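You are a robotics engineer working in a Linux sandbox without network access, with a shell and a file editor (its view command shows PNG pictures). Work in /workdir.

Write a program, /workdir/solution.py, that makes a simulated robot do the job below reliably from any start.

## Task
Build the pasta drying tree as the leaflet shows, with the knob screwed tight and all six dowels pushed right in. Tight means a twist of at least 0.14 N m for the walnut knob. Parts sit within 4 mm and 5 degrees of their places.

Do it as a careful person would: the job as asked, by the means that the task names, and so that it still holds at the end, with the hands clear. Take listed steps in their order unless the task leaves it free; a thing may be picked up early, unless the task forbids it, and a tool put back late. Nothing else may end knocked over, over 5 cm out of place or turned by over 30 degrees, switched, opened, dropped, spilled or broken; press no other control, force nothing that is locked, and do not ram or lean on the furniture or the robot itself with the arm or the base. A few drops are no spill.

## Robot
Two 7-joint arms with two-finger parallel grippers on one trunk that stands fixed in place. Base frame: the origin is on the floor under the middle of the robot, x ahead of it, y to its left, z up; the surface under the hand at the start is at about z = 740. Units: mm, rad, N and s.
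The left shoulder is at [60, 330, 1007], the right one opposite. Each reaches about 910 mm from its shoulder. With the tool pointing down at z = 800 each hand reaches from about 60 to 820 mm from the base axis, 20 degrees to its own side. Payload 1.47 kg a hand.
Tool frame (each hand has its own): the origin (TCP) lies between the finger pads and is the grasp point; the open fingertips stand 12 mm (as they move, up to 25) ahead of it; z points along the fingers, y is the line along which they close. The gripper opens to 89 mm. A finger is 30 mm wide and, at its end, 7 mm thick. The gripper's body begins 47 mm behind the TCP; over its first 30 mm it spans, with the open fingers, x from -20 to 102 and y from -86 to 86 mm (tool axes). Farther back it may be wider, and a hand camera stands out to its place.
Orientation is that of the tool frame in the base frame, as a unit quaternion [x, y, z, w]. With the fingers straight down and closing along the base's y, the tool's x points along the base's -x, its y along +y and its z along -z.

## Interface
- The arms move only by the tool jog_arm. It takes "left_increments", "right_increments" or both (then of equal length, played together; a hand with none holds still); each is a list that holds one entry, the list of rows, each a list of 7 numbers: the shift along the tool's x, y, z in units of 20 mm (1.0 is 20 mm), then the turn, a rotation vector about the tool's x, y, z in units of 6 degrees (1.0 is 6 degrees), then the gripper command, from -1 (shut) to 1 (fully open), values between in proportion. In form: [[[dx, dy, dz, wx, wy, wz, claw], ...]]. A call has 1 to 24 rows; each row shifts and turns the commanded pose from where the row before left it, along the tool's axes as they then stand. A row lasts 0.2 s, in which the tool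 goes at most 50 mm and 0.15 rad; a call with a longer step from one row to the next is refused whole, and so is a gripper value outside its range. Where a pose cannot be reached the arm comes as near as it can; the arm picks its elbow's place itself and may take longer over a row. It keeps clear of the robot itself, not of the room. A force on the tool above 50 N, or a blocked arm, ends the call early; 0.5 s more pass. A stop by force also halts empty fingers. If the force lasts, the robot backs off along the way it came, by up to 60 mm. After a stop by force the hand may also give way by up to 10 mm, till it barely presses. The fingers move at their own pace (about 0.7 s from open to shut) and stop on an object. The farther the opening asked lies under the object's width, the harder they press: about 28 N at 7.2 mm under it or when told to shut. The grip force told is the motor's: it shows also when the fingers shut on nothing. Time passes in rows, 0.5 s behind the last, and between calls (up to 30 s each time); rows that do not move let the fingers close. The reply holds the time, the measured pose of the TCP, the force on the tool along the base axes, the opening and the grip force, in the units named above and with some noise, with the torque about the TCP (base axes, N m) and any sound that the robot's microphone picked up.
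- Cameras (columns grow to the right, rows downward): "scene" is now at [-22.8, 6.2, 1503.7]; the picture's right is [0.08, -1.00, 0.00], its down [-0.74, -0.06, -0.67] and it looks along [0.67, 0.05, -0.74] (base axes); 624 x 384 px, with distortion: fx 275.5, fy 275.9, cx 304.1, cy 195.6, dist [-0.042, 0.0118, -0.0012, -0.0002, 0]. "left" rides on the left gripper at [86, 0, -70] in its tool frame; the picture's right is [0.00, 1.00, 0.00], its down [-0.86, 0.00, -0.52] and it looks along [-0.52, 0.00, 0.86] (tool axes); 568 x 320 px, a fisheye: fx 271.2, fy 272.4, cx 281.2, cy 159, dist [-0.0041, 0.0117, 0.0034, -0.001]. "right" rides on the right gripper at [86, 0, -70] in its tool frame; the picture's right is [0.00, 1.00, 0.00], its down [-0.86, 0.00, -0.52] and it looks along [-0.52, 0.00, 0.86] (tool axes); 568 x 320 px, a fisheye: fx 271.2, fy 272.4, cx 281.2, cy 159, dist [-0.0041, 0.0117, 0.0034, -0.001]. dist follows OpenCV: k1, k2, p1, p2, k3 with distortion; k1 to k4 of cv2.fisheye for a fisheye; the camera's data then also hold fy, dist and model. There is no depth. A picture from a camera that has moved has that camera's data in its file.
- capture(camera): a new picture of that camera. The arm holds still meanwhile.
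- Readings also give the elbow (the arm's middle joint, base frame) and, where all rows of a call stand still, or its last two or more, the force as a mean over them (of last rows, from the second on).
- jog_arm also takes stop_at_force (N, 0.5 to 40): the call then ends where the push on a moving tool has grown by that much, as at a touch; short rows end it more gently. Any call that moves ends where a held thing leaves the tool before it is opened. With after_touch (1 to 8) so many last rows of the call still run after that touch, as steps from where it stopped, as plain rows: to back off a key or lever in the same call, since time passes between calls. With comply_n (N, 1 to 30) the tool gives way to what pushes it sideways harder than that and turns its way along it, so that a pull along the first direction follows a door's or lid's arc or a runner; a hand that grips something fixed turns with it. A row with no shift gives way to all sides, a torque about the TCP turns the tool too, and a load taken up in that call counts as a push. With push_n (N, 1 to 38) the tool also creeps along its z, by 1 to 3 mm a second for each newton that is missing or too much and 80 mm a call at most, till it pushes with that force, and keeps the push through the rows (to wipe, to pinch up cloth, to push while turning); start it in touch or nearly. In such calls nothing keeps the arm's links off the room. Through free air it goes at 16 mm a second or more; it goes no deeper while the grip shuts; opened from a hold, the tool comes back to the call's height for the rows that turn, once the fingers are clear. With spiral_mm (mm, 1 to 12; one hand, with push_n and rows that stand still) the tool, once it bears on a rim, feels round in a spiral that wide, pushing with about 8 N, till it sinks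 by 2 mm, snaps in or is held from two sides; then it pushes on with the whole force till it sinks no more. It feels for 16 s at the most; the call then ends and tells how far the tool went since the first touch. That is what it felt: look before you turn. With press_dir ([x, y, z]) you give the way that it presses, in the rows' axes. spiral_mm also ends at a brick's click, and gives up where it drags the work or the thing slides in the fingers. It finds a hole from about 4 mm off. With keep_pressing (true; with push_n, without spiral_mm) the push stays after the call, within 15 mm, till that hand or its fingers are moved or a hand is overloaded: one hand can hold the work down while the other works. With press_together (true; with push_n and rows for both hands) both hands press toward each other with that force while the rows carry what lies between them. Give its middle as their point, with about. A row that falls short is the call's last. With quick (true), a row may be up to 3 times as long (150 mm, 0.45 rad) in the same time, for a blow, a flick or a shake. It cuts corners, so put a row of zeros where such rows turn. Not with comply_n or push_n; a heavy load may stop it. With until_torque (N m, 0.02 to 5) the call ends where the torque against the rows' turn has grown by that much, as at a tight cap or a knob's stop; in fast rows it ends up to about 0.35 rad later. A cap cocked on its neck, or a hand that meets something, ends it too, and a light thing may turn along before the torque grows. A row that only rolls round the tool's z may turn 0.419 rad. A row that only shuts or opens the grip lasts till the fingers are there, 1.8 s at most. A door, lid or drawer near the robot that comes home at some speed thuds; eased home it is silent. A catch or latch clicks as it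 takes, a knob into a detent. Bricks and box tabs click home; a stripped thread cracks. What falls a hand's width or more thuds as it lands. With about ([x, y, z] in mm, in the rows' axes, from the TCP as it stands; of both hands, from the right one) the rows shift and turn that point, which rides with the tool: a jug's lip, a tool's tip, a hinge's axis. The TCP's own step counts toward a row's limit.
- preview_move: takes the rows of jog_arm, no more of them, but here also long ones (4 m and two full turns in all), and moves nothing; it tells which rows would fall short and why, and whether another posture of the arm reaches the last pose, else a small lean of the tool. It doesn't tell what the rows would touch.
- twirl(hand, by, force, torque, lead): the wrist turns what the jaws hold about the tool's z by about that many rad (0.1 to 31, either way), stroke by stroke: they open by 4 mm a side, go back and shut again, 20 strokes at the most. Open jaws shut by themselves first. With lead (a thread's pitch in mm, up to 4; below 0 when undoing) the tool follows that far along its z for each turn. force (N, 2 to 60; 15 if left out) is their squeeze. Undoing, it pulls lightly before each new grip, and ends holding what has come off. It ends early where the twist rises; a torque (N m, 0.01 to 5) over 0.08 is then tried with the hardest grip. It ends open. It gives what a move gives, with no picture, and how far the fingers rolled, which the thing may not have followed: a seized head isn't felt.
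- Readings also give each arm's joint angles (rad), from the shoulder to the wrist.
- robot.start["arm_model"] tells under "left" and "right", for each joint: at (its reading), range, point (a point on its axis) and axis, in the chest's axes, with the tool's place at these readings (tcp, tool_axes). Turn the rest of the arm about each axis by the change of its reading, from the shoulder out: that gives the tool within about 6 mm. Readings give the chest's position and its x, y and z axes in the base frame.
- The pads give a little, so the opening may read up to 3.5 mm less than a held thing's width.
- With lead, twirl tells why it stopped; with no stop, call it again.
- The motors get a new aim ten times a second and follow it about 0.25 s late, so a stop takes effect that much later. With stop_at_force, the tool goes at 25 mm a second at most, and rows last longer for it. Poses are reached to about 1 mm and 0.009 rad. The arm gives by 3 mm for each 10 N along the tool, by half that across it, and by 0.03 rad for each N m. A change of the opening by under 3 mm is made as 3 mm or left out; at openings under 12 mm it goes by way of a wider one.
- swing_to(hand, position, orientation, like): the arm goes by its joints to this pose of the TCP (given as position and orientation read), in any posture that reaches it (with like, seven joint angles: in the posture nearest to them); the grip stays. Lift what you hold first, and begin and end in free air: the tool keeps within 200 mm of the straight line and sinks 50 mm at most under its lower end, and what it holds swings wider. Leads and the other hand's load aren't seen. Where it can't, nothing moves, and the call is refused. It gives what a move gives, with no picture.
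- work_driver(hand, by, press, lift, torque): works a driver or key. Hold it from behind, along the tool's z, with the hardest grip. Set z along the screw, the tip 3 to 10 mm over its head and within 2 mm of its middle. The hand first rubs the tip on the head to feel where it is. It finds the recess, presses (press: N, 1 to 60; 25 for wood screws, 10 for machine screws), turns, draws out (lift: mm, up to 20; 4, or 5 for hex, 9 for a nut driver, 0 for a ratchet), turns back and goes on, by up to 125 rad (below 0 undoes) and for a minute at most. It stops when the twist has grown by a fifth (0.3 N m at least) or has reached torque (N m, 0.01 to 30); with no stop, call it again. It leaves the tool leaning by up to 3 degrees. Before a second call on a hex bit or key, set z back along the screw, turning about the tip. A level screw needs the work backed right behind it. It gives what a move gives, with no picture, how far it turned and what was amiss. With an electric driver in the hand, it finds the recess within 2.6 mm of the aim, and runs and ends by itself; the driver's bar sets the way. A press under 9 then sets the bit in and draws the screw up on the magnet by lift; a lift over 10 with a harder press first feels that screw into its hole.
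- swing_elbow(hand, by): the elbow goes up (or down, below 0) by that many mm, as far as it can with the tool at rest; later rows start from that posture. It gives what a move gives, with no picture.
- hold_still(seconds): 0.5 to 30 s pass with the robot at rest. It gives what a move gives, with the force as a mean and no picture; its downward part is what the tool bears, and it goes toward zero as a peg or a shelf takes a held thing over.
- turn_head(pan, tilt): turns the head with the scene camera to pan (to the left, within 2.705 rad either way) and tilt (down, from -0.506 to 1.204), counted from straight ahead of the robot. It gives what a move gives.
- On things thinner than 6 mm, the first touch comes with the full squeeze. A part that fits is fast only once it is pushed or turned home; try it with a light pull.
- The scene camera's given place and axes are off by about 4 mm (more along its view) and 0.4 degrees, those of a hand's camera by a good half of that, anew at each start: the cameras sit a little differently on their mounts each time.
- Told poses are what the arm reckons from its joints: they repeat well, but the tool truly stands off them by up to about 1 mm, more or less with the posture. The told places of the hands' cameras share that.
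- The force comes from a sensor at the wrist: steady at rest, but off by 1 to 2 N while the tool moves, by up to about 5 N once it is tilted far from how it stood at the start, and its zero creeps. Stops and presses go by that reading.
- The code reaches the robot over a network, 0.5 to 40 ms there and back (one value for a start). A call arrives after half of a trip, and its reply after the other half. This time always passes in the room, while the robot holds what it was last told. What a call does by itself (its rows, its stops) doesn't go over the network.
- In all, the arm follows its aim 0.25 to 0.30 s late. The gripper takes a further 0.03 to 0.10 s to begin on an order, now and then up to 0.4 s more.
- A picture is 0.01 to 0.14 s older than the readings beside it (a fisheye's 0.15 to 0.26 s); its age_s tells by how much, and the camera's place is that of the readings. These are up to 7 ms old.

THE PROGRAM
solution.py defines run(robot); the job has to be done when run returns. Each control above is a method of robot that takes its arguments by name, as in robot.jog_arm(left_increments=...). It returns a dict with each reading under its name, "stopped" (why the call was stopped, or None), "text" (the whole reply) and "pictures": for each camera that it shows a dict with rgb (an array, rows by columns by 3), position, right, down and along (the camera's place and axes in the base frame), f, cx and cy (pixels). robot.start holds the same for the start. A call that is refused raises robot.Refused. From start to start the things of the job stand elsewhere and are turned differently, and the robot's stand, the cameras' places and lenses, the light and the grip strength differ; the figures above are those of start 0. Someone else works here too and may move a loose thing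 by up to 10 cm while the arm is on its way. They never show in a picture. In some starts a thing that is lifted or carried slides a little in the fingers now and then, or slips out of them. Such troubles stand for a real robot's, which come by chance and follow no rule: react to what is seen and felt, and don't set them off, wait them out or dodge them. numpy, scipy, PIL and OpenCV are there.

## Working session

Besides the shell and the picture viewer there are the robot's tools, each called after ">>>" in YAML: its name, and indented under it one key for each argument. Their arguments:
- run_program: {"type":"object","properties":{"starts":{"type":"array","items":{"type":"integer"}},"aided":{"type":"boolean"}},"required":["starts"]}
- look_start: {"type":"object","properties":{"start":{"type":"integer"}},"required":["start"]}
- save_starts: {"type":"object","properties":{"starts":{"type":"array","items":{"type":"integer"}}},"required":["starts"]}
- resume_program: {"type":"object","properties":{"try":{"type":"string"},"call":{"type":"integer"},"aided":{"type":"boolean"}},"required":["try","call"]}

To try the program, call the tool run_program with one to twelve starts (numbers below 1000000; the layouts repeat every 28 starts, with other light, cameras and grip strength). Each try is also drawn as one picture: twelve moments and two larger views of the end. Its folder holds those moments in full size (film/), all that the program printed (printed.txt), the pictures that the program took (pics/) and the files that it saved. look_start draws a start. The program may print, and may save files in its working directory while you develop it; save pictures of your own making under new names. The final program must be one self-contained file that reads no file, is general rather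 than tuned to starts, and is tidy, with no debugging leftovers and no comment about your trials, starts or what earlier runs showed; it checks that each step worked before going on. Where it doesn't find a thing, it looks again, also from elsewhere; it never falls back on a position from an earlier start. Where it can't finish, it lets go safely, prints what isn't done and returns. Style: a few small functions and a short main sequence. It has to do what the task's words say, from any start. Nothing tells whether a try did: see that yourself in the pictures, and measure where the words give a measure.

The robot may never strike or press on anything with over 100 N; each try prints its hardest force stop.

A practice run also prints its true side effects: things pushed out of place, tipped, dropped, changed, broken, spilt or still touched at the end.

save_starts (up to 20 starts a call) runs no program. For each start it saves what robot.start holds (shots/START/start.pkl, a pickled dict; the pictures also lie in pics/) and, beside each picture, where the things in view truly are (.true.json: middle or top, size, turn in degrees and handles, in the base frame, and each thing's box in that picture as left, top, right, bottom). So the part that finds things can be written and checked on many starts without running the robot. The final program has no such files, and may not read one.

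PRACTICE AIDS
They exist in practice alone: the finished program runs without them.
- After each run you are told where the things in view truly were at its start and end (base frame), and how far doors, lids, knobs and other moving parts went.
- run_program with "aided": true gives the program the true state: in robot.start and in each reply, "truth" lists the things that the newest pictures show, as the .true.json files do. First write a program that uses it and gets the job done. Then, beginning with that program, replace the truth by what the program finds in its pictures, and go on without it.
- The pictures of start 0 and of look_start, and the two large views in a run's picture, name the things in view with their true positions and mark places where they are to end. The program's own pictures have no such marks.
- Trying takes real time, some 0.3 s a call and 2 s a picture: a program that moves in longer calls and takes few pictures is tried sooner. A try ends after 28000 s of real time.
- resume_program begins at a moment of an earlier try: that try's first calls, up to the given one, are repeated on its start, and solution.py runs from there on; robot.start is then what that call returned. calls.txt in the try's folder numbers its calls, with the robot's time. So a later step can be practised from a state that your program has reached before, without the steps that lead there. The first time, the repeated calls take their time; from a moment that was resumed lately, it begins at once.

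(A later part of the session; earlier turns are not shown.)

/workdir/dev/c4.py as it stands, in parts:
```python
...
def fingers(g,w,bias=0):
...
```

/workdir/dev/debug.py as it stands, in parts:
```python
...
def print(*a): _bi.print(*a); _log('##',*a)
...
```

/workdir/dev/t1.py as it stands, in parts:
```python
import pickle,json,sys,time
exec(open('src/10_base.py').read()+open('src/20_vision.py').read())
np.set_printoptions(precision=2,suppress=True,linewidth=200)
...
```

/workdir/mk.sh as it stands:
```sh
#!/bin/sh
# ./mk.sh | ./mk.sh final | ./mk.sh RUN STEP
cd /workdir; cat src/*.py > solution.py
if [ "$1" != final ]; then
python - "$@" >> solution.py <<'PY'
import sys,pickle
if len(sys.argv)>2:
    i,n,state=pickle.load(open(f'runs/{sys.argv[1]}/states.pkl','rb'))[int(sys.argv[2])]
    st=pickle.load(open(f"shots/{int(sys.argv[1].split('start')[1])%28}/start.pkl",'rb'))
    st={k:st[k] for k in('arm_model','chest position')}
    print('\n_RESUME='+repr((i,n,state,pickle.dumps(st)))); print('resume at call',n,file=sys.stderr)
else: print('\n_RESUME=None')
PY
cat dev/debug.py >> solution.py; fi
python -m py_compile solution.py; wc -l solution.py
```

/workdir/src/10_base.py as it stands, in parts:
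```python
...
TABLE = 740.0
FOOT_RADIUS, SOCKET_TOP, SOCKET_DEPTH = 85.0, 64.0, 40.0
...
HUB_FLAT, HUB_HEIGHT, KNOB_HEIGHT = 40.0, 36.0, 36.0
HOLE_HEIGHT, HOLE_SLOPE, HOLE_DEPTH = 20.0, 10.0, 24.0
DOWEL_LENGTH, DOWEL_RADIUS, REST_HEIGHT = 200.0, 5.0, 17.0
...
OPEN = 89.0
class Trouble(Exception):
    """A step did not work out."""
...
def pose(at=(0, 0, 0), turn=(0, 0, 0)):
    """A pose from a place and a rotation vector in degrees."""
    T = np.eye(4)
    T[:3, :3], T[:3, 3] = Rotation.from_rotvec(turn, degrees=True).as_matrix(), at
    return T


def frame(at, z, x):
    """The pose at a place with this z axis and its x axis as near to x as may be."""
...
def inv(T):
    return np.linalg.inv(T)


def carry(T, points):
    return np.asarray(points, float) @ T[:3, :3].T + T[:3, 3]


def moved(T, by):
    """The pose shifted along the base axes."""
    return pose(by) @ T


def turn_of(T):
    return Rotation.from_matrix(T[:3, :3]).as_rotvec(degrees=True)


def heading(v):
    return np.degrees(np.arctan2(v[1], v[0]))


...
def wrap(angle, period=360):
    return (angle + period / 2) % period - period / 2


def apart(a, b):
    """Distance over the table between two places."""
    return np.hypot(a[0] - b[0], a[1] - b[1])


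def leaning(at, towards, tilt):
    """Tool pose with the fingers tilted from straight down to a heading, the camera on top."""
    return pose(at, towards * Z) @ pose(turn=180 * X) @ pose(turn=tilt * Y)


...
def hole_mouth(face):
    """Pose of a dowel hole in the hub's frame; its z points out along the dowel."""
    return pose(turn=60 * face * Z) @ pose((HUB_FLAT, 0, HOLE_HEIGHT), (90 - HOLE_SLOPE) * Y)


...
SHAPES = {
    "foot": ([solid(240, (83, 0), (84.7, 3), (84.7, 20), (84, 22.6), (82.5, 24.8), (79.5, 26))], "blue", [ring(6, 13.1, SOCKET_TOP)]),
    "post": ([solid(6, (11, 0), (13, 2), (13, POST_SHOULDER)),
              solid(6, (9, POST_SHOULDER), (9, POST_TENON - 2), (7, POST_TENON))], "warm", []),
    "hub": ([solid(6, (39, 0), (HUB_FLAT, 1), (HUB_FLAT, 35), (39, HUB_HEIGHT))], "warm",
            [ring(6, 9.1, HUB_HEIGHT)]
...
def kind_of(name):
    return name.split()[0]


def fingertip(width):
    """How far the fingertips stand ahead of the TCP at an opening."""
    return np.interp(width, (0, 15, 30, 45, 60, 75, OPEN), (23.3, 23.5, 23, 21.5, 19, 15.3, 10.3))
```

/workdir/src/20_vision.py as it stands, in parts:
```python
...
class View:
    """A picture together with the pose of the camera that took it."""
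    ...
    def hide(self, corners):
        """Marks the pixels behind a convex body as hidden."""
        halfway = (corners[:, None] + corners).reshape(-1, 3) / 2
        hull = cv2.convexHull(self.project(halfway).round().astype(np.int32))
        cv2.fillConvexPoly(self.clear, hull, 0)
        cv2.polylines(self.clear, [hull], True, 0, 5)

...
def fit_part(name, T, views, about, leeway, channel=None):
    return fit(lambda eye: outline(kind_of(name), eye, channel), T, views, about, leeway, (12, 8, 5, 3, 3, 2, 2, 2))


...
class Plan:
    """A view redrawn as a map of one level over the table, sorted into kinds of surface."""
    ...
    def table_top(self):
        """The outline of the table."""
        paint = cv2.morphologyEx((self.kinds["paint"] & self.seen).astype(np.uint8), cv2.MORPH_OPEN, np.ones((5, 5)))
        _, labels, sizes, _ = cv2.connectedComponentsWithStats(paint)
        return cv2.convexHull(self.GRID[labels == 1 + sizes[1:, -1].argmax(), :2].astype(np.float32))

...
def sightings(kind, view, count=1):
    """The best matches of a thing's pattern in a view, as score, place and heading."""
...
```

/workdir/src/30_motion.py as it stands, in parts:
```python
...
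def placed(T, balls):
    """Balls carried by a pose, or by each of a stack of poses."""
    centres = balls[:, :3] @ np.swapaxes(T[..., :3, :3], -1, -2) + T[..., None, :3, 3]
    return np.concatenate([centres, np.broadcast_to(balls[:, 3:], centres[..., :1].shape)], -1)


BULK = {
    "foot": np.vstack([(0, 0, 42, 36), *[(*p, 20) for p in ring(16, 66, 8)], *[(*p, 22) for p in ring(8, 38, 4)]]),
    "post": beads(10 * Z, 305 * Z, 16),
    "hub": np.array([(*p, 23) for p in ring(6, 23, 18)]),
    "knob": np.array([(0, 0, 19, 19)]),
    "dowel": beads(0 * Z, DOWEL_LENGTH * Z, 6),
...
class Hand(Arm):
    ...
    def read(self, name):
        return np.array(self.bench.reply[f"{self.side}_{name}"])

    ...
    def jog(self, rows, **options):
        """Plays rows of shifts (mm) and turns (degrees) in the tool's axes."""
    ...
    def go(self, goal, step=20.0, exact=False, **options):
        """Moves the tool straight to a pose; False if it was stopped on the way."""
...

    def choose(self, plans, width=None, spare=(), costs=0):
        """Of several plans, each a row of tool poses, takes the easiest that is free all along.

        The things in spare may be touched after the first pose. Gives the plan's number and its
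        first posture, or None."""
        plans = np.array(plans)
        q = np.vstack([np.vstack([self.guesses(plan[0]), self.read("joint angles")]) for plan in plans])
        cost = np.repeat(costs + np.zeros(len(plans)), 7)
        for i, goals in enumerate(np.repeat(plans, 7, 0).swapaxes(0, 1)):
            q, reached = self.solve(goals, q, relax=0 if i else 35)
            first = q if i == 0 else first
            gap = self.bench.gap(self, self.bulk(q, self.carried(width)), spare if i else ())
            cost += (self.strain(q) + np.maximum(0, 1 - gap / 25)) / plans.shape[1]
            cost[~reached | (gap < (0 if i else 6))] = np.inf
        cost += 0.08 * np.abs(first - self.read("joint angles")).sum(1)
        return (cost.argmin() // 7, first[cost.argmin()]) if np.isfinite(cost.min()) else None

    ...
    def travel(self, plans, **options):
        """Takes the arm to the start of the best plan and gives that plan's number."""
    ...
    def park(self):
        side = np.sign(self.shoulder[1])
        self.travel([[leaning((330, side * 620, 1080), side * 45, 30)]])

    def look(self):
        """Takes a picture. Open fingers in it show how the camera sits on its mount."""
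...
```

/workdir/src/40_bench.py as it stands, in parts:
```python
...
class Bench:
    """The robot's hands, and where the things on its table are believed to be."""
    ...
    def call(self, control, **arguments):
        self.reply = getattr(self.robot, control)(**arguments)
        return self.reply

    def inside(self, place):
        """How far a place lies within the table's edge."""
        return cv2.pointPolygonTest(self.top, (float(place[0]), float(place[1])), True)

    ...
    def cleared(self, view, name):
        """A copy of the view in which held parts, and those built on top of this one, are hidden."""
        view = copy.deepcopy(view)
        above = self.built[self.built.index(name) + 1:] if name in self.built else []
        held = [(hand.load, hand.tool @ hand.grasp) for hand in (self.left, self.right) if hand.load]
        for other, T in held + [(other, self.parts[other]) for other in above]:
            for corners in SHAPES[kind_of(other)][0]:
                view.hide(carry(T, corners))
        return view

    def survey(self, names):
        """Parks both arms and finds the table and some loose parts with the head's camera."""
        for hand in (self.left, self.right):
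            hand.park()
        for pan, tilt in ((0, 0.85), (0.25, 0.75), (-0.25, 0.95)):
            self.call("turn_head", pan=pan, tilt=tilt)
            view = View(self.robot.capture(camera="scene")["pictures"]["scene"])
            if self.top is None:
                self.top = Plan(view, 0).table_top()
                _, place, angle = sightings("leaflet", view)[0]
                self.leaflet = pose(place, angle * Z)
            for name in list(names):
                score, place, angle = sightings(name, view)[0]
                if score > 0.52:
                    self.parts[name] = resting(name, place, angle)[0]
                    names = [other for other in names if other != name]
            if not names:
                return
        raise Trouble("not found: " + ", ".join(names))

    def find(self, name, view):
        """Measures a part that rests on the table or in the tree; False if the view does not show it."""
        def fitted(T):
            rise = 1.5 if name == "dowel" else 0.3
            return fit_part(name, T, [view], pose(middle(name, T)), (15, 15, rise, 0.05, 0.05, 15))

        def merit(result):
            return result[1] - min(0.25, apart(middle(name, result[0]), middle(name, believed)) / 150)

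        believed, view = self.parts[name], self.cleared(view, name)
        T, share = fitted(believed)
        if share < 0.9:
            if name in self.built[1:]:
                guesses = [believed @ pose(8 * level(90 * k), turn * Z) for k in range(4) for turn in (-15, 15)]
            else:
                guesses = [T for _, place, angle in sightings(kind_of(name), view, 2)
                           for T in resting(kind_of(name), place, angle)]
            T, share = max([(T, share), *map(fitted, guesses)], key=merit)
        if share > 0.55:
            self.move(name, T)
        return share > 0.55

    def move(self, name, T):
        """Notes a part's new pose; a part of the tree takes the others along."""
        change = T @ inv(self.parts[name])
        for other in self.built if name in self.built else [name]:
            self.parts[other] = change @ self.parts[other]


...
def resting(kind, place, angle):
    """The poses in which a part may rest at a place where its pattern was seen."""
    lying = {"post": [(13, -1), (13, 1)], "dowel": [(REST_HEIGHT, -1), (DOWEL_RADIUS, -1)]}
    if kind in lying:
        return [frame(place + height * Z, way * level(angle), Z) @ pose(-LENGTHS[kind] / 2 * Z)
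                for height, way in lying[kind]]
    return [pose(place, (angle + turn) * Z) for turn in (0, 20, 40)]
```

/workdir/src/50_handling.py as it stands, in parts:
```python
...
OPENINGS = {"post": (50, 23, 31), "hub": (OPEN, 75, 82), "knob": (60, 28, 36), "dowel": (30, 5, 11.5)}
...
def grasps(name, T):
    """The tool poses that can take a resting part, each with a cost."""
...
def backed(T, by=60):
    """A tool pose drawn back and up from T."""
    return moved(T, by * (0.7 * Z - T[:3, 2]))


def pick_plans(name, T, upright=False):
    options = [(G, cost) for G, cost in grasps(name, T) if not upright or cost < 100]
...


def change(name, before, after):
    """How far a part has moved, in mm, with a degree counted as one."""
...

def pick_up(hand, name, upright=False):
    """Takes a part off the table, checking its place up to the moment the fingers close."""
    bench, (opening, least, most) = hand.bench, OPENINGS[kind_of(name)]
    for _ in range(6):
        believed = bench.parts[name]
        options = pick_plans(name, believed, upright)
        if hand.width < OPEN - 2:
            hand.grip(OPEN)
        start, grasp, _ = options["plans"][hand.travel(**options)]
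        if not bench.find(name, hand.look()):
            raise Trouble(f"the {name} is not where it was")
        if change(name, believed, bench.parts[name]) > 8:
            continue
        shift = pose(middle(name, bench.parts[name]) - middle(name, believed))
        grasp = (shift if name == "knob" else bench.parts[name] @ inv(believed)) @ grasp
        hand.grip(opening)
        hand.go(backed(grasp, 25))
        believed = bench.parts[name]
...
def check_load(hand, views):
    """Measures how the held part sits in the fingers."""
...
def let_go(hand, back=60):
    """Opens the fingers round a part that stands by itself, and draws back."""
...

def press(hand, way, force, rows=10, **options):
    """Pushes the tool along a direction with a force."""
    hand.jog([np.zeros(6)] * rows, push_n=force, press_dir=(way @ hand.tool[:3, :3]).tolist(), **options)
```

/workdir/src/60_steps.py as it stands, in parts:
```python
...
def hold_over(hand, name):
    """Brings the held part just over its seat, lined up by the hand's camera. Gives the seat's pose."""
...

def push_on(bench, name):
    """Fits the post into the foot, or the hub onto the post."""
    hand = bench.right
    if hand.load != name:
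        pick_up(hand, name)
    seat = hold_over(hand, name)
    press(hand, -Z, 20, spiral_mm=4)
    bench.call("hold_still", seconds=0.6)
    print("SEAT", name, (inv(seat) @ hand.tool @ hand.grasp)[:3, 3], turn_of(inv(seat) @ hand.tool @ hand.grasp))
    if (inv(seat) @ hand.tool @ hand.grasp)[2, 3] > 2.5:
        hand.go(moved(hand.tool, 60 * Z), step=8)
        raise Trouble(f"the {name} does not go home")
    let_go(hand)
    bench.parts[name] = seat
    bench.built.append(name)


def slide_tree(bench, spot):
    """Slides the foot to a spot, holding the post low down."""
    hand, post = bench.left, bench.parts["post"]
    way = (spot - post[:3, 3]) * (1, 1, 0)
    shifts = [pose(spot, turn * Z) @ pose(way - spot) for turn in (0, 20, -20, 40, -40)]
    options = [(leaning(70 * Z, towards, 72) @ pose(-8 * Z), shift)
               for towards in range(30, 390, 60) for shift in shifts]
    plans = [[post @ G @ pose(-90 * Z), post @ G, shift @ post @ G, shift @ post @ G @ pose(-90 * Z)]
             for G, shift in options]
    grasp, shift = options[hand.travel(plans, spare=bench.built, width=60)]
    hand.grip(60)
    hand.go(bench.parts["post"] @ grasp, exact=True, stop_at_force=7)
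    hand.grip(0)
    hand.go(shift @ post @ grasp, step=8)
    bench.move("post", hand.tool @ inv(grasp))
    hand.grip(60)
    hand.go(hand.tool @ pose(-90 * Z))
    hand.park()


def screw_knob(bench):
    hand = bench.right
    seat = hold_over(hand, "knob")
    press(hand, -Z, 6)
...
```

```bash
cd /workdir && python - <<'EOF'
def sub(f,a,b):
    s=open(f).read(); assert a in s,(f,a); open(f,'w').write(s.replace(a,b))
sub('src/10_base.py','= 20.0, 10.0, 24.0','= 20.0, 8.0, 26.0')
s=open('src/40_bench.py').read()
a=s.index('    def survey(self'); b=s.index('    def find(self')
s=s[:a]+'''    def survey(self):
        """Parks both arms and finds the table, the tree and the loose parts with the head's camera."""
        names = ["foot", "rest"] + [name for name in ("post", "hub", "knob") if name not in self.built]
        if "dowel" in self.parts:
            names = ["foot", "dowel"]
        for hand in (self.left, self.right):
            hand.park()
        for pan, tilt in ((0, 0.85), (0.25, 0.75), (-0.25, 0.95)):
            self.call("turn_head", pan=pan, tilt=tilt)
            view = self.cleared(View(self.robot.capture(camera="scene")["pictures"]["scene"]), "foot")
            if self.top is None:
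                self.top = Plan(view, 0).table_top()
                _, place, angle = sightings("leaflet", view)[0]
                self.leaflet = pose(place, angle * Z)
            for name in list(names):
                score, place, angle = sightings(name, view)[0]
                if score < (0.3 if name == "foot" and "post" in self.built else 0.52):
                    continue
                names.remove(name)
                if name != "foot" or "post" not in self.built:
                    self.parts[name] = resting(name, place, angle)[0]
                elif apart(place, self.parts[name][:3, 3]) > 30:
                    self.move(name, moved(self.parts[name], place - self.parts[name][:3, 3]))
            if not names:
                return
        raise Trouble("not found: " + ", ".join(names))

'''+s[b:]
s=s.replace('''        above = self.built[self.built.index(name) + 1:] if name in self.built else []
''','''        above = self.built[self.built.index(name) + 1:] if name in self.built else []
''')
open('src/40_bench.py','w').write(s)
s=open('src/50_handling.py').read()
s=s.replace('''def pick_plans(name, T, upright=False):
    options = [(G, cost) for G, cost in grasps(name, T) if not upright or cost < 100]
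    return {"plans": [[backed(G), G, moved(G, 70 * Z)] for G, _ in options], "spare": [name, "rest"],
            "costs": [cost for _, cost in options], "width": OPENINGS[kind_of(name)][0]}


''','')
s=s.replace('def pick_up(hand, name, upright=False):','def pick_up(hand, name):')
s=s.replace('''        options = pick_plans(name, believed, upright)
        if hand.width < OPEN - 2:
            hand.grip(OPEN)
        start, grasp, _ = options["plans"][hand.travel(**options)]
''','''        options, costs = zip(*grasps(name, believed))
        hand.open()
        grasp = options[hand.travel([[backed(G), G, moved(G, 70 * Z)] for G in options],
                                    spare=[name, "rest"], costs=costs, width=opening)]
        start = hand.tool
''')
s=s.replace('''def press(hand''','''def put_down(hand):
    """Lays the held part on a free spot of the table."""
    bench, name = hand.bench, hand.load
    others = np.vstack([placed(T, BULK[kind_of(other)]) for other, T in bench.parts.items() if other != name])
    plans, costs = [], []
    for x, y, angle in product(range(440, 720, 70), range(-100, 500, 70), range(0, 360, 60)):
        place = np.array([x, y * np.sign(hand.shoulder[1]), TABLE])
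        T = resting(name, place, angle + 30)[-1]
        balls = placed(T, BULK[name])
        room = np.linalg.norm(balls[:, None, :2] - others[:, :2], axis=2).min()
        if room > 90 and min(map(bench.inside, balls)) > 70:
            G = min((T @ pose(turn=turn * Z) @ inv(hand.grasp) for turn in range(0, 360, 10 if name in ("post", "dowel") else 360)),
                    key=lambda G: abs(G[2, 1]) + G[2, 2])
            plans.append([moved(G, 60 * Z), moved(G, 12 * Z)])
            costs.append(apart(place, hand.tool[:3, 3]) / 400 - min(room, 200) / 200)
    order = np.argsort(costs)[:40]
    hand.travel([plans[i] for i in order], costs=np.take(costs, order))
    hand.go(moved(hand.tool, -40 * Z), stop_at_force=5)
    press(hand, -Z, 2, rows=12)
    let_go(hand)


def press(hand''')
open('src/50_handling.py','w').write(s)
sub('src/30_motion.py','''    def choose(self''','''    def open(self):
        if self.width < OPEN - 2:
            self.grip(OPEN)

    def choose(self''')
s=open('src/60_steps.py').read()
a=s.index('def push_on(')
s=s[:a]+'''def push_on(bench, name):
    """Fits the post into the foot, or the hub onto the post."""
    hand = bench.right
    pick_up(hand, name)
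    for _ in range(3):
        seat = hold_over(hand, name)
        over = hand.tool
        press(hand, -Z, 20, spiral_mm=4)
        bench.call("hold_still", seconds=0.6)
        print("SEAT", name, (inv(seat) @ hand.tool @ hand.grasp)[:3, 3], turn_of(inv(seat) @ hand.tool @ hand.grasp))
        if (inv(seat) @ hand.tool @ hand.grasp)[2, 3] < 2.5:
            let_go(hand)
            return bench.build(name, seat)
        hand.go(moved(hand.tool, (over[2, 3] + 15 - hand.tool[2, 3]) * Z), step=8)
    raise Trouble(f"the {name} does not go home")


def slide_tree(bench):
    """Slides the foot to where the right hand can work on it from above, holding the post low down."""
    hand, post = bench.left, bench.parts["post"]
    spot = next(np.array([x, -190, 0]) for x in range(500, 700, 5) if bench.inside((x, -190)) > FOOT_RADIUS + 30)
    if apart(spot, post[:3, 3]) < 30:
        return
    way = (spot - post[:3, 3]) * (1, 1, 0)
    shifts = [pose(spot, turn * Z) @ pose(way - spot) for turn in (0, 20, -20, 40, -40)]
    options = [(leaning(70 * Z, towards, 72) @ pose(-8 * Z), shift)
               for towards in range(30, 390, 60) for shift in shifts]
    plans = [[post @ G @ pose(-90 * Z), post @ G, shift @ post @ G, shift @ post @ G @ pose(-90 * Z)]
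             for G, shift in options]
    hand.grip(70)
    grasp, shift = options[hand.travel(plans, spare=bench.built)]
    if not (hand.go(post @ grasp, exact=True, stop_at_force=7) and 22 < hand.grip(0) < 31):
        raise Trouble("the fingers missed the post")
    hand.go(shift @ post @ grasp, step=8)
    bench.move("post", hand.tool @ inv(grasp))
    hand.grip(70)
    hand.go(hand.tool @ pose(-90 * Z))
    hand.park()


def screw_knob(bench):
    """Takes the knob from straight above, sets it on the stud and turns it tight."""
    hand = bench.right
    pick_up(hand, "knob")
    if hand.grasp[2, 2] > -0.99:
        put_down(hand)
        pick_up(hand, "knob")
    hand.go(moved(hand.tool, 60 * Z))
    hand.park()
    slide_tree(bench)
    seat = hold_over(hand, "knob")
    height = lambda: (inv(seat) @ hand.tool @ hand.grasp)[2, 3]
    press(hand, -Z, 6)
    print("SEAT knob", (inv(seat) @ hand.tool @ hand.grasp)[:3, 3])
    if height() > 8:
        press(hand, -Z, 8, spiral_mm=3)
    if height() > 8:
        hand.go(moved(hand.tool, 30 * Z))
        raise Trouble("the knob does not find the stud")
    for _ in range(8):
        reply = bench.call("twirl", hand="right", by=10, force=15, torque=0.22, lead=1.0)
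        print("SEAT knob", (inv(seat) @ hand.tool @ hand.grasp)[:3, 3])
        if reply["stopped"]:
            break
        hand.claw = 2 * hand.width / OPEN - 1
        hand.go(leaning((*seat[:2, 3], hand.tool[2, 3]), heading(hand.tool[:3, 0]), 0))
    let_go(hand)
    bench.build("knob", seat)


def hold_hub(bench, face):
    """Takes the hub by its top edge and turns the tree till a hole faces the left arm."""
    hand, hub = bench.right, bench.parts["hub"]
    facing = heading(bench.left.shoulder - hub[:3, 3]) - 20
    angle = wrap(facing - heading(hub[:3, 0]) - 60 * face)
    turn, beyond = pose(turn=angle * Z), pose(turn=(angle + 7 * np.sign(angle)) * Z)
    grips = [leaning((HUB_HEIGHT + 6) * Z, 60 * face + side, 0) for side in (30, -30)]
    hand.open()
    grip = grips[hand.travel([[hub @ G @ pose(-50 * Z), hub @ G, hub @ turn @ G] for G in grips], spare=bench.built)]
    if not bench.find("hub", hand.look()):
        raise Trouble("the hub is not where it was")
    hub = bench.parts["hub"]
    if not (hand.go(hub @ grip @ pose(-10 * Z), exact=True, stop_at_force=6)
            and hand.go(hub @ grip, stop_at_force=6) and 76 < hand.grip(0) < 83):
        raise Trouble("the fingers missed the hub")
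    hand.go(hub @ beyond @ grip, step=12)
    hand.jog([(0, 0, 0, 0, 0, 3.5 * np.sign(angle))] * 2 + [np.zeros(6)] * 3)
    bench.move("hub", hand.tool @ inv(grip))
    if not bench.find("hub", hand.look()):
        raise Trouble("the hub is not where it was")


def look_at_hub(hand):
    """A hand's view with its camera pose trimmed so that the hub shows where it is believed to be."""
    view, hub = hand.look(), hand.bench.parts["hub"]
    T, share = fit_part("hub", hub, [hand.bench.cleared(view, "hub")], view.camera, (1.5, 1.5, 1.5, 0.3, 0.3, 0.3))
    if share > 0.5:
        view.camera = hub @ inv(T) @ view.camera
    return view


def start_dowel(bench, face):
    """Lines the held dowel up with a hole, by both hands' cameras, and pushes it in as far as the grip can."""
    hand, mouth, steady = bench.left, bench.parts["hub"] @ hole_mouth(face), bench.right.tool
    tool = lambda roll, out: mouth @ pose(out * Z, roll * Z) @ inv(hand.grasp)
    depth = lambda: -(inv(bench.right.tool @ inv(steady) @ mouth) @ hand.tool @ hand.grasp)[2, 3]
    rolls = [roll for roll in range(0, 360, 10) if abs(tool(roll, 0)[2, 1]) < 0.3 and tool(roll, 0)[2, 2] < -0.4]
    roll = rolls[hand.travel([[tool(roll, out) for out in (50, 8, -HOLE_DEPTH)] for roll in rolls], spare=bench.built,
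                             costs=[abs(tool(roll, 0)[2, 1]) for roll in rolls])]
    check_load(hand, [hand.look()])
    for _ in range(3):
        for out in (20, 7):
            hand.go(tool(roll, out), stop_at_force=5)
            check_load(hand, [look_at_hub(hand), look_at_hub(bench.right)])
        hand.go(tool(roll, 3), exact=True, stop_at_force=4)
        if not hand.go(tool(roll, -6), stop_at_force=4):
            press(hand, -mouth[:3, 2], 8, spiral_mm=3)
        print("SEAT started", round(depth(), 1))
        if depth() > 4:
            hand.go(moved(hand.tool, (depth() - HOLE_DEPTH - 24) * mouth[:3, 2]), step=4)
            print("SEAT pushed", round(depth(), 1), hand.read("wrist_force") @ mouth[:3, :3])
            press(hand, -mouth[:3, 2], 1, rows=12)
            print("SEAT eased", round(depth(), 1))
            return let_go(hand)
    hand.go(tool(roll, 40))
    raise Trouble("the dowel does not find its hole")


def dowel_depth(bench, face):
    """Measures how deep a dowel sits in the hub."""
    view, mouth = look_at_hub(bench.left), bench.parts["hub"] @ hole_mouth(face)
    view.hide(carry(bench.parts["hub"], SHAPES["hub"][0][0]))
    T, share = max((fit_part("dowel", mouth @ pose(-depth * Z), [view], mouth, (0.3, 0.3, 10, 1, 1, 0.1), channel)
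                    for depth in (HOLE_DEPTH, 17, 9) for channel in (None, "any")), key=lambda result: result[1])
    print("SEAT seen", -(inv(mouth) @ T)[2, 3].round(1), round(share, 2))
    return -(inv(mouth) @ T)[2, 3] if share > 0.4 else 0


def push_home(bench, face):
    """Pushes on a dowel's end with the tips of the shut fingers."""
    hand, mouth = bench.left, bench.parts["hub"] @ hole_mouth(face)
    end = mouth @ pose((DOWEL_LENGTH + fingertip(0) + 8) * Z)
    hand.grip(0)
    hand.travel([[G, G @ pose(50 * Z)] for G in
                 (end @ pose(turn=roll * Z) @ pose(turn=180 * Y) for roll in range(-90, 91, 30))], spare=bench.built)
    hand.go(hand.tool @ pose(40 * Z), stop_at_force=3)
    press(hand, -mouth[:3, 2], 32, rows=15)
    press(hand, -mouth[:3, 2], 1, rows=12)
    hand.go(hand.tool @ pose(-30 * Z))
    hand.grip(40)
    hand.travel([[backed(frame(carry(mouth, 104 * Z), -mouth[:3, 2], Z) @ pose(turn=-35 * Y), 60 + 5 * k)] for k in range(4)])


def fit_dowel(bench, slot, face):
    name, rest = f"dowel {face}", bench.parts["rest"]
    if name not in bench.built:
        if "dowel" not in bench.parts:
            across = rest[:3, 1] * np.sign(rest[0, 1])
            bench.parts["dowel"] = resting("dowel", rest[:3, 3] + (40 * slot - 100) * across, heading(rest[:3, 0]))[0]
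        pick_up(bench.left, "dowel")
        hold_hub(bench, face)
        start_dowel(bench, face)
        del bench.parts["dowel"]
        bench.build(name, bench.parts["hub"] @ hole_mouth(face) @ pose(-HOLE_DEPTH * Z))
    if dowel_depth(bench, face) < HOLE_DEPTH - 1.5:
        push_home(bench, face)
        if dowel_depth(bench, face) < HOLE_DEPTH - 2.5:
            raise Trouble("the dowel does not go home")
    bench.right.grip(OPEN)
    bench.right.go(moved(bench.right.tool, 50 * Z))


def regroup(bench):
    """Empties both hands and looks over the table again."""
    for hand in (bench.left, bench.right):
        if hand.load and hand.width > OPENINGS[hand.load][1]:
            put_down(hand)
        else:
            hand.load = None
            let_go(hand)
    bench.survey()


def insist(bench, step, *arguments):
    for attempt in range(4):
        try:
            if attempt:
                regroup(bench)
            return step(bench, *arguments)
        except (Trouble, bench.robot.Refused) as trouble:
            print(f"Setback: {trouble}")
    raise Trouble("too many setbacks")


def run(robot):
    bench = Bench(robot)
    insist(bench, Bench.survey)
    insist(bench, push_on, "post")
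    insist(bench, push_on, "hub")
    insist(bench, screw_knob)
    hub = bench.parts["hub"]
    first = round((heading(bench.left.shoulder - hub[:3, 3]) - 20 - heading(hub[:3, 0])) / 60)
    for slot in range(6):
        insist(bench, fit_dowel, slot, (first + slot) % 6)
    bench.left.park()
    bench.right.park()
'''
open('src/60_steps.py','w').write(s)
sub('src/40_bench.py','''    def move(self, name, T):''','''    def build(self, name, T):
        self.parts[name] = T
        self.built.append(name)

    def move(self, name, T):''')
EOF
./mk.sh
```

```text
1173 solution.py
```

>>> run_program:
  starts: [2,23]
  aided: true

```text
start 2: the program ran to its end; ended at 683 s after 369 calls; force stops 0; side effects: none; picture: runs/018_start2/film.png
truly, at the start (base frame, mm): marble foot middle [627.0, -56.0, 772.0], turned -87.0 degrees; beech post middle [610.0, -445.0, 753.0], turned 108.0 degrees; six-sided hub middle [760.0, -340.0, 758.0], turned 20.0 degrees; birch dowel middle [499.0, 172.0, 757.0], turned 11.0 degrees; birch dowel middle [538.0, 180.0, 757.0], turned 11.0 degrees; birch dowel middle [577.0, 187.0, 757.0], turned 11.0 degrees; birch dowel middle [618.0, 195.0, 757.0], turned -169.0 degrees; birch dowel middle [656.0, 202.0, 757.0], turned 11.0 degrees; birch dowel middle [695.0, 209.0, 757.0], turned 11.0 degrees; walnut knob middle [748.0, -191.0, 758.0], turned 55.0 degrees; dowel rest middle [598.0, 191.0, 748.0], turned -79.0 degrees
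truly, at the end (base frame, mm): marble foot middle [537.0, -176.0, 772.0], turned -127.0 degrees; beech post middle [537.0, -176.0, 922.0], turned -67.0 degrees; six-sided hub middle [537.0, -176.0, 1052.0], turned 52.0 degrees; birch dowel middle [611.0, -85.0, 1061.0], turned -14.0 degrees; birch dowel middle [491.0, -68.0, 1060.0], turned 48.0 degrees; birch dowel middle [577.0, 187.0, 757.0], turned 11.0 degrees; birch dowel middle [617.0, 195.0, 757.0], turned -169.0 degrees; birch dowel middle [656.0, 202.0, 757.0], turned 11.0 degrees; birch dowel middle [695.0, 209.0, 757.0], turned 11.0 degrees; walnut knob middle [537.0, -176.0, 1088.0], turned -11.0 degrees
SEAT post [-0.9  0.1 -0.5] [ 0.2  1.  -1.1]
SEAT hub [-0.5 -1.2  0.6] [0.1 0.3 0. ]
SEAT knob [-0.2 -0.2  5.4]
SEAT knob [-1.7 -0.   3.3]
SEAT knob [-1.5  0.3  2.7]
SEAT knob [0.  0.3 1.2]
SEAT knob [-0.1 -0.6 -0.1]
SEAT started 5.8
SEAT pushed 29.9 [-2.3  3.6 22.5]
SEAT eased 30.2
SEAT seen 25.4 0.95
SEAT started 5.6
SEAT pushed 30.4 [-0.2  1.7 23.2]
SEAT eased 30.4
SEAT seen 20.7 0.92
SEAT seen 23.0 0.78
Setback: the dowel does not go home
SEAT seen 26.0 0.0
SEAT seen 10.4 0.31
Setback: the dowel does not go home
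SEAT seen 26.0 0.0
SEAT seen 9.8 0.32
Setback: the dowel does not go home
SEAT seen 26.0 0.0
SEAT seen 16.0 0.25
Setback: the dowel does not go home
Traceback (most recent call last):
  File "solution.py", line 1171, in run
    try: _run(_Robot(robot))
         ~~~~^^^^^^^^^^^^^^^
  File "solution.py", line 1103, in run
    insist(bench, fit_dowel, slot, (first + slot) % 6)
    ~~~~~~^^^^^^^^^^^^^^^^^^^^^^^^^^^^^^^^^^^^^^^^^^^^
  File "solution.py", line 1166, in insist
    return _insist(bench,step,*a,**k)
  File "solution.py", line 1091, in insist
    raise Trouble("too many setbacks")
<run_path>.Trouble: too many setbacks

start 23: the program ran to its end; ended at 251 s after 168 calls; force stops 0; side effects: none; picture: runs/018_start23/film.png
truly, at the start (base frame, mm): marble foot middle [638.0, -68.0, 772.0], turned 80.0 degrees; beech post middle [615.0, -399.0, 753.0], turned 96.0 degrees; six-sided hub middle [799.0, -289.0, 758.0], turned 104.0 degrees; birch dowel middle [561.0, 250.0, 757.0], turned -8.0 degrees; birch dowel middle [601.0, 244.0, 757.0], turned -8.0 degrees; birch dowel middle [641.0, 239.0, 757.0], turned -8.0 degrees; birch dowel middle [681.0, 233.0, 757.0], turned 172.0 degrees; birch dowel middle [720.0, 227.0, 757.0], turned -8.0 degrees; birch dowel middle [759.0, 222.0, 757.0], turned -8.0 degrees; walnut knob middle [808.0, -101.0, 758.0], turned 39.0 degrees
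truly, at the end (base frame, mm): marble foot middle [638.0, -68.0, 772.0], turned 80.0 degrees; beech post middle [638.0, -68.0, 922.0], turned -40.0 degrees; six-sided hub middle [638.0, -68.0, 1052.0], turned 138.0 degrees; birch dowel middle [561.0, 250.0, 757.0], turned -8.0 degrees; birch dowel middle [601.0, 244.0, 757.0], turned -8.0 degrees; birch dowel middle [641.0, 239.0, 757.0], turned -8.0 degrees; birch dowel middle [681.0, 233.0, 757.0], turned 172.0 degrees; birch dowel middle [720.0, 227.0, 757.0], turned -8.0 degrees; birch dowel middle [759.0, 222.0, 757.0], turned -8.0 degrees; walnut knob middle [674.0, -265.0, 758.0], turned -136.0 degrees; pasta drying tree leaflet middle [1049.0, -82.0, 873.0], turned -83.0 degrees
SEAT post [-1.  -0.7 -1.3] [0.4 0.4 1.9]
SEAT hub [ 0.4 -0.6 -0.7] [-0.1 -0.3 -1.2]
Setback: the knob is not where it was
Setback: the knob is not where it was
Setback: the knob is not where it was
Setback: the knob is not where it was
Traceback (most recent call last):
  File "solution.py", line 1171, in run
    try: _run(_Robot(robot))
         ~~~~^^^^^^^^^^^^^^^
  File "solution.py", line 1099, in run
    insist(bench, screw_knob)
    ~~~~~~^^^^^^^^^^^^^^^^^^^
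  File "solution.py", line 1166, in insist
    return _insist(bench,step,*a,**k)
  File "solution.py", line 1091, in insist
    raise Trouble("too many setbacks")
<run_path>.Trouble: too many setbacks
```

```bash
cd /workdir && ls && wc -l src/*.py && cat mk.sh && cat dev/debug.py && cat dev/lg
```

```text
__pycache__
dev
mk.sh
pics
runs
shots
solution.py
src
start0
  129 src/10_base.py
  252 src/20_vision.py
  236 src/30_motion.py
  127 src/40_bench.py
  120 src/50_handling.py
  241 src/60_steps.py
 1105 total
#!/bin/sh
# ./mk.sh | ./mk.sh final | ./mk.sh RUN STEP
cd /workdir; cat src/*.py > solution.py
if [ "$1" != final ]; then
python - "$@" >> solution.py <<'PY'
import sys,pickle
if len(sys.argv)>2:
    i,n,state=pickle.load(open(f'runs/{sys.argv[1]}/states.pkl','rb'))[int(sys.argv[2])]
    st=pickle.load(open(f"shots/{int(sys.argv[1].split('start')[1])%28}/start.pkl",'rb'))
    st={k:st[k] for k in('arm_model','chest position')}
    print('\n_RESUME='+repr((i,n,state,pickle.dumps(st)))); print('resume at call',n,file=sys.stderr)
else: print('\n_RESUME=None')
PY
cat dev/debug.py >> solution.py; fi
python -m py_compile solution.py; wc -l solution.py


# ======================================================== development wrapper
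import pickle as _pk, sys as _sys, traceback as _tb, builtins as _bi
np.set_printoptions(precision=1,suppress=True,linewidth=200)
_LOG=[]; _OUT=open('log.txt','w'); _N=[0]; _TRUTH=[None]; _PICS=[]
def _log(*a): _bi.print(_N[0],*a,file=_OUT); _OUT.flush()
def print(*a): _bi.print(*a); _log('##',*a)
def _where():
    f=_sys._getframe(2); names=[]
    while f and len(names)<5:
        n=f.f_code.co_name
        if not n.startswith(('_','<')) and n not in('call','jog','fit_part','fitted','run','insist'): names.append(n)
        if n=='run': break
        f=f.f_back
    return '<'.join(names)
class _Robot:
    def __init__(s,r): s.r=r; s.start=r.start; s.Refused=r.Refused
    def __getattr__(s,name):
        def f(**k):
            _N[0]+=1
            try: r=getattr(s.r,name)(**k)
            except s.r.Refused as e: _log(name,_where(),'REFUSED',e); raise
            if name=='capture':
                for p in r['pictures'].values(): p['call']=_N[0]
                _TRUTH[0]=r.get('truth')
                if r.get('truth'): _log('   truth',k['camera'],'; '.join(f"{t['name'].split()[-1]} {t['centre']} {t['yaw']:.0f}/{t['tilt']}" for t in r['truth'] if 'leaflet' not in t['name']).replace('.0',''))
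                return r
            side=k.get('hand') or ('left' if 'left_increments' in k else 'right' if 'right_increments' in k else f.__globals__.get('_SIDE','right'))
            f.__globals__['_SIDE']=side
            opt={a:(np.round(b,2).tolist() if a=='press_dir' else b) for a,b in k.items() if 'increments' not in a and a not in('hand','position','orientation','like','seconds')}
            std=('clock','left_','right_','chest ','head pan')
            extra=' | '.join(l for l in r['text'].split('\n') if l.strip() and not l.startswith(std) and 'joints allow a turn' not in l)
            _log(f"t{r['clock']:.0f}",name,side[0],_where(),opt or '',np.array(r[side+'_position']),'F',np.array(r[side+'_wrist_force']),'M',r[side+'_moment'],'w',r[side+'_gripper_width'],('STOP '+str(r['stopped'])) if r['stopped'] else '',extra[:400])
            return r
        return f
_fit_part=fit_part
def fit_part(name,T,views,about,leeway,*a,**k):
    R,share=_fit_part(name,T,views,about,leeway,*a,**k)
    d=inv(about)@R@inv(T)@about
    _log('   FIT',len(_LOG),name,_where(),f'share {share:.2f}','mid',middle(name,R),'moved',d[:3,3],turn_of(d))
    for v in views:
        if not any(v.lens is p for p in _PICS): _PICS.append(v.lens)
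    _LOG.append(dict(name=name,T0=T,T=R,share=share,about=about,leeway=leeway,call=_N[0],where=_where(),truth=_TRUTH[0],views=[(v.lens,v.camera,np.packbits(v.clear)) for v in views]))
    return R,share
_insist=insist; _STEP=[0]; _STATES={}
def _state(bench):
    d={k:v for k,v in vars(bench).items() if k not in('robot','reply','left','right')}
    return _pk.dumps((d,[{k:v for k,v in vars(h).items() if k!='bench'} for h in(bench.left,bench.right)]))
def insist(bench,step,*a,**k):
    i=_STEP[0]; _STEP[0]+=1
    if _RESUME:
        if i<_RESUME[0]: return
        if i==_RESUME[0]:
            d,hs=_pk.loads(_RESUME[2]); vars(bench).update(d)
            for h,v in zip((bench.left,bench.right),hs): vars(h).update(v)
    _STATES[i]=(i,_N[0],_state(bench)); _pk.dump(_STATES,open('states.pkl','wb'))
    _log('== STEP',i,step.__name__,*[x for x in a if isinstance(x,(str,int))])
    return _insist(bench,step,*a,**k)
_run=run
def run(robot):
    if _RESUME:
        _N[0]=_RESUME[1]; robot.start={**_pk.loads(_RESUME[3]),**robot.start}
    try: _run(_Robot(robot))
    except Exception: print(_tb.format_exc()[-900:])
    finally: _pk.dump(_LOG,open('fits.pkl','wb'))
#!/bin/sh
# dev/lg RUN [from] [to]
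awk -v a=${2:-0} -v b=${3:-99999} '($1+0>=a && $1+0<=b) || $1 !~ /^[0-9]+$/' /workdir/runs/$1/log.txt | grep -v "swing_to.* w [0-9.]* *$" | grep -v "hold_still . \(grip\|travel\)" | grep -v "${SKIP:-   truth}" | cut -c1-${W:-250}
```

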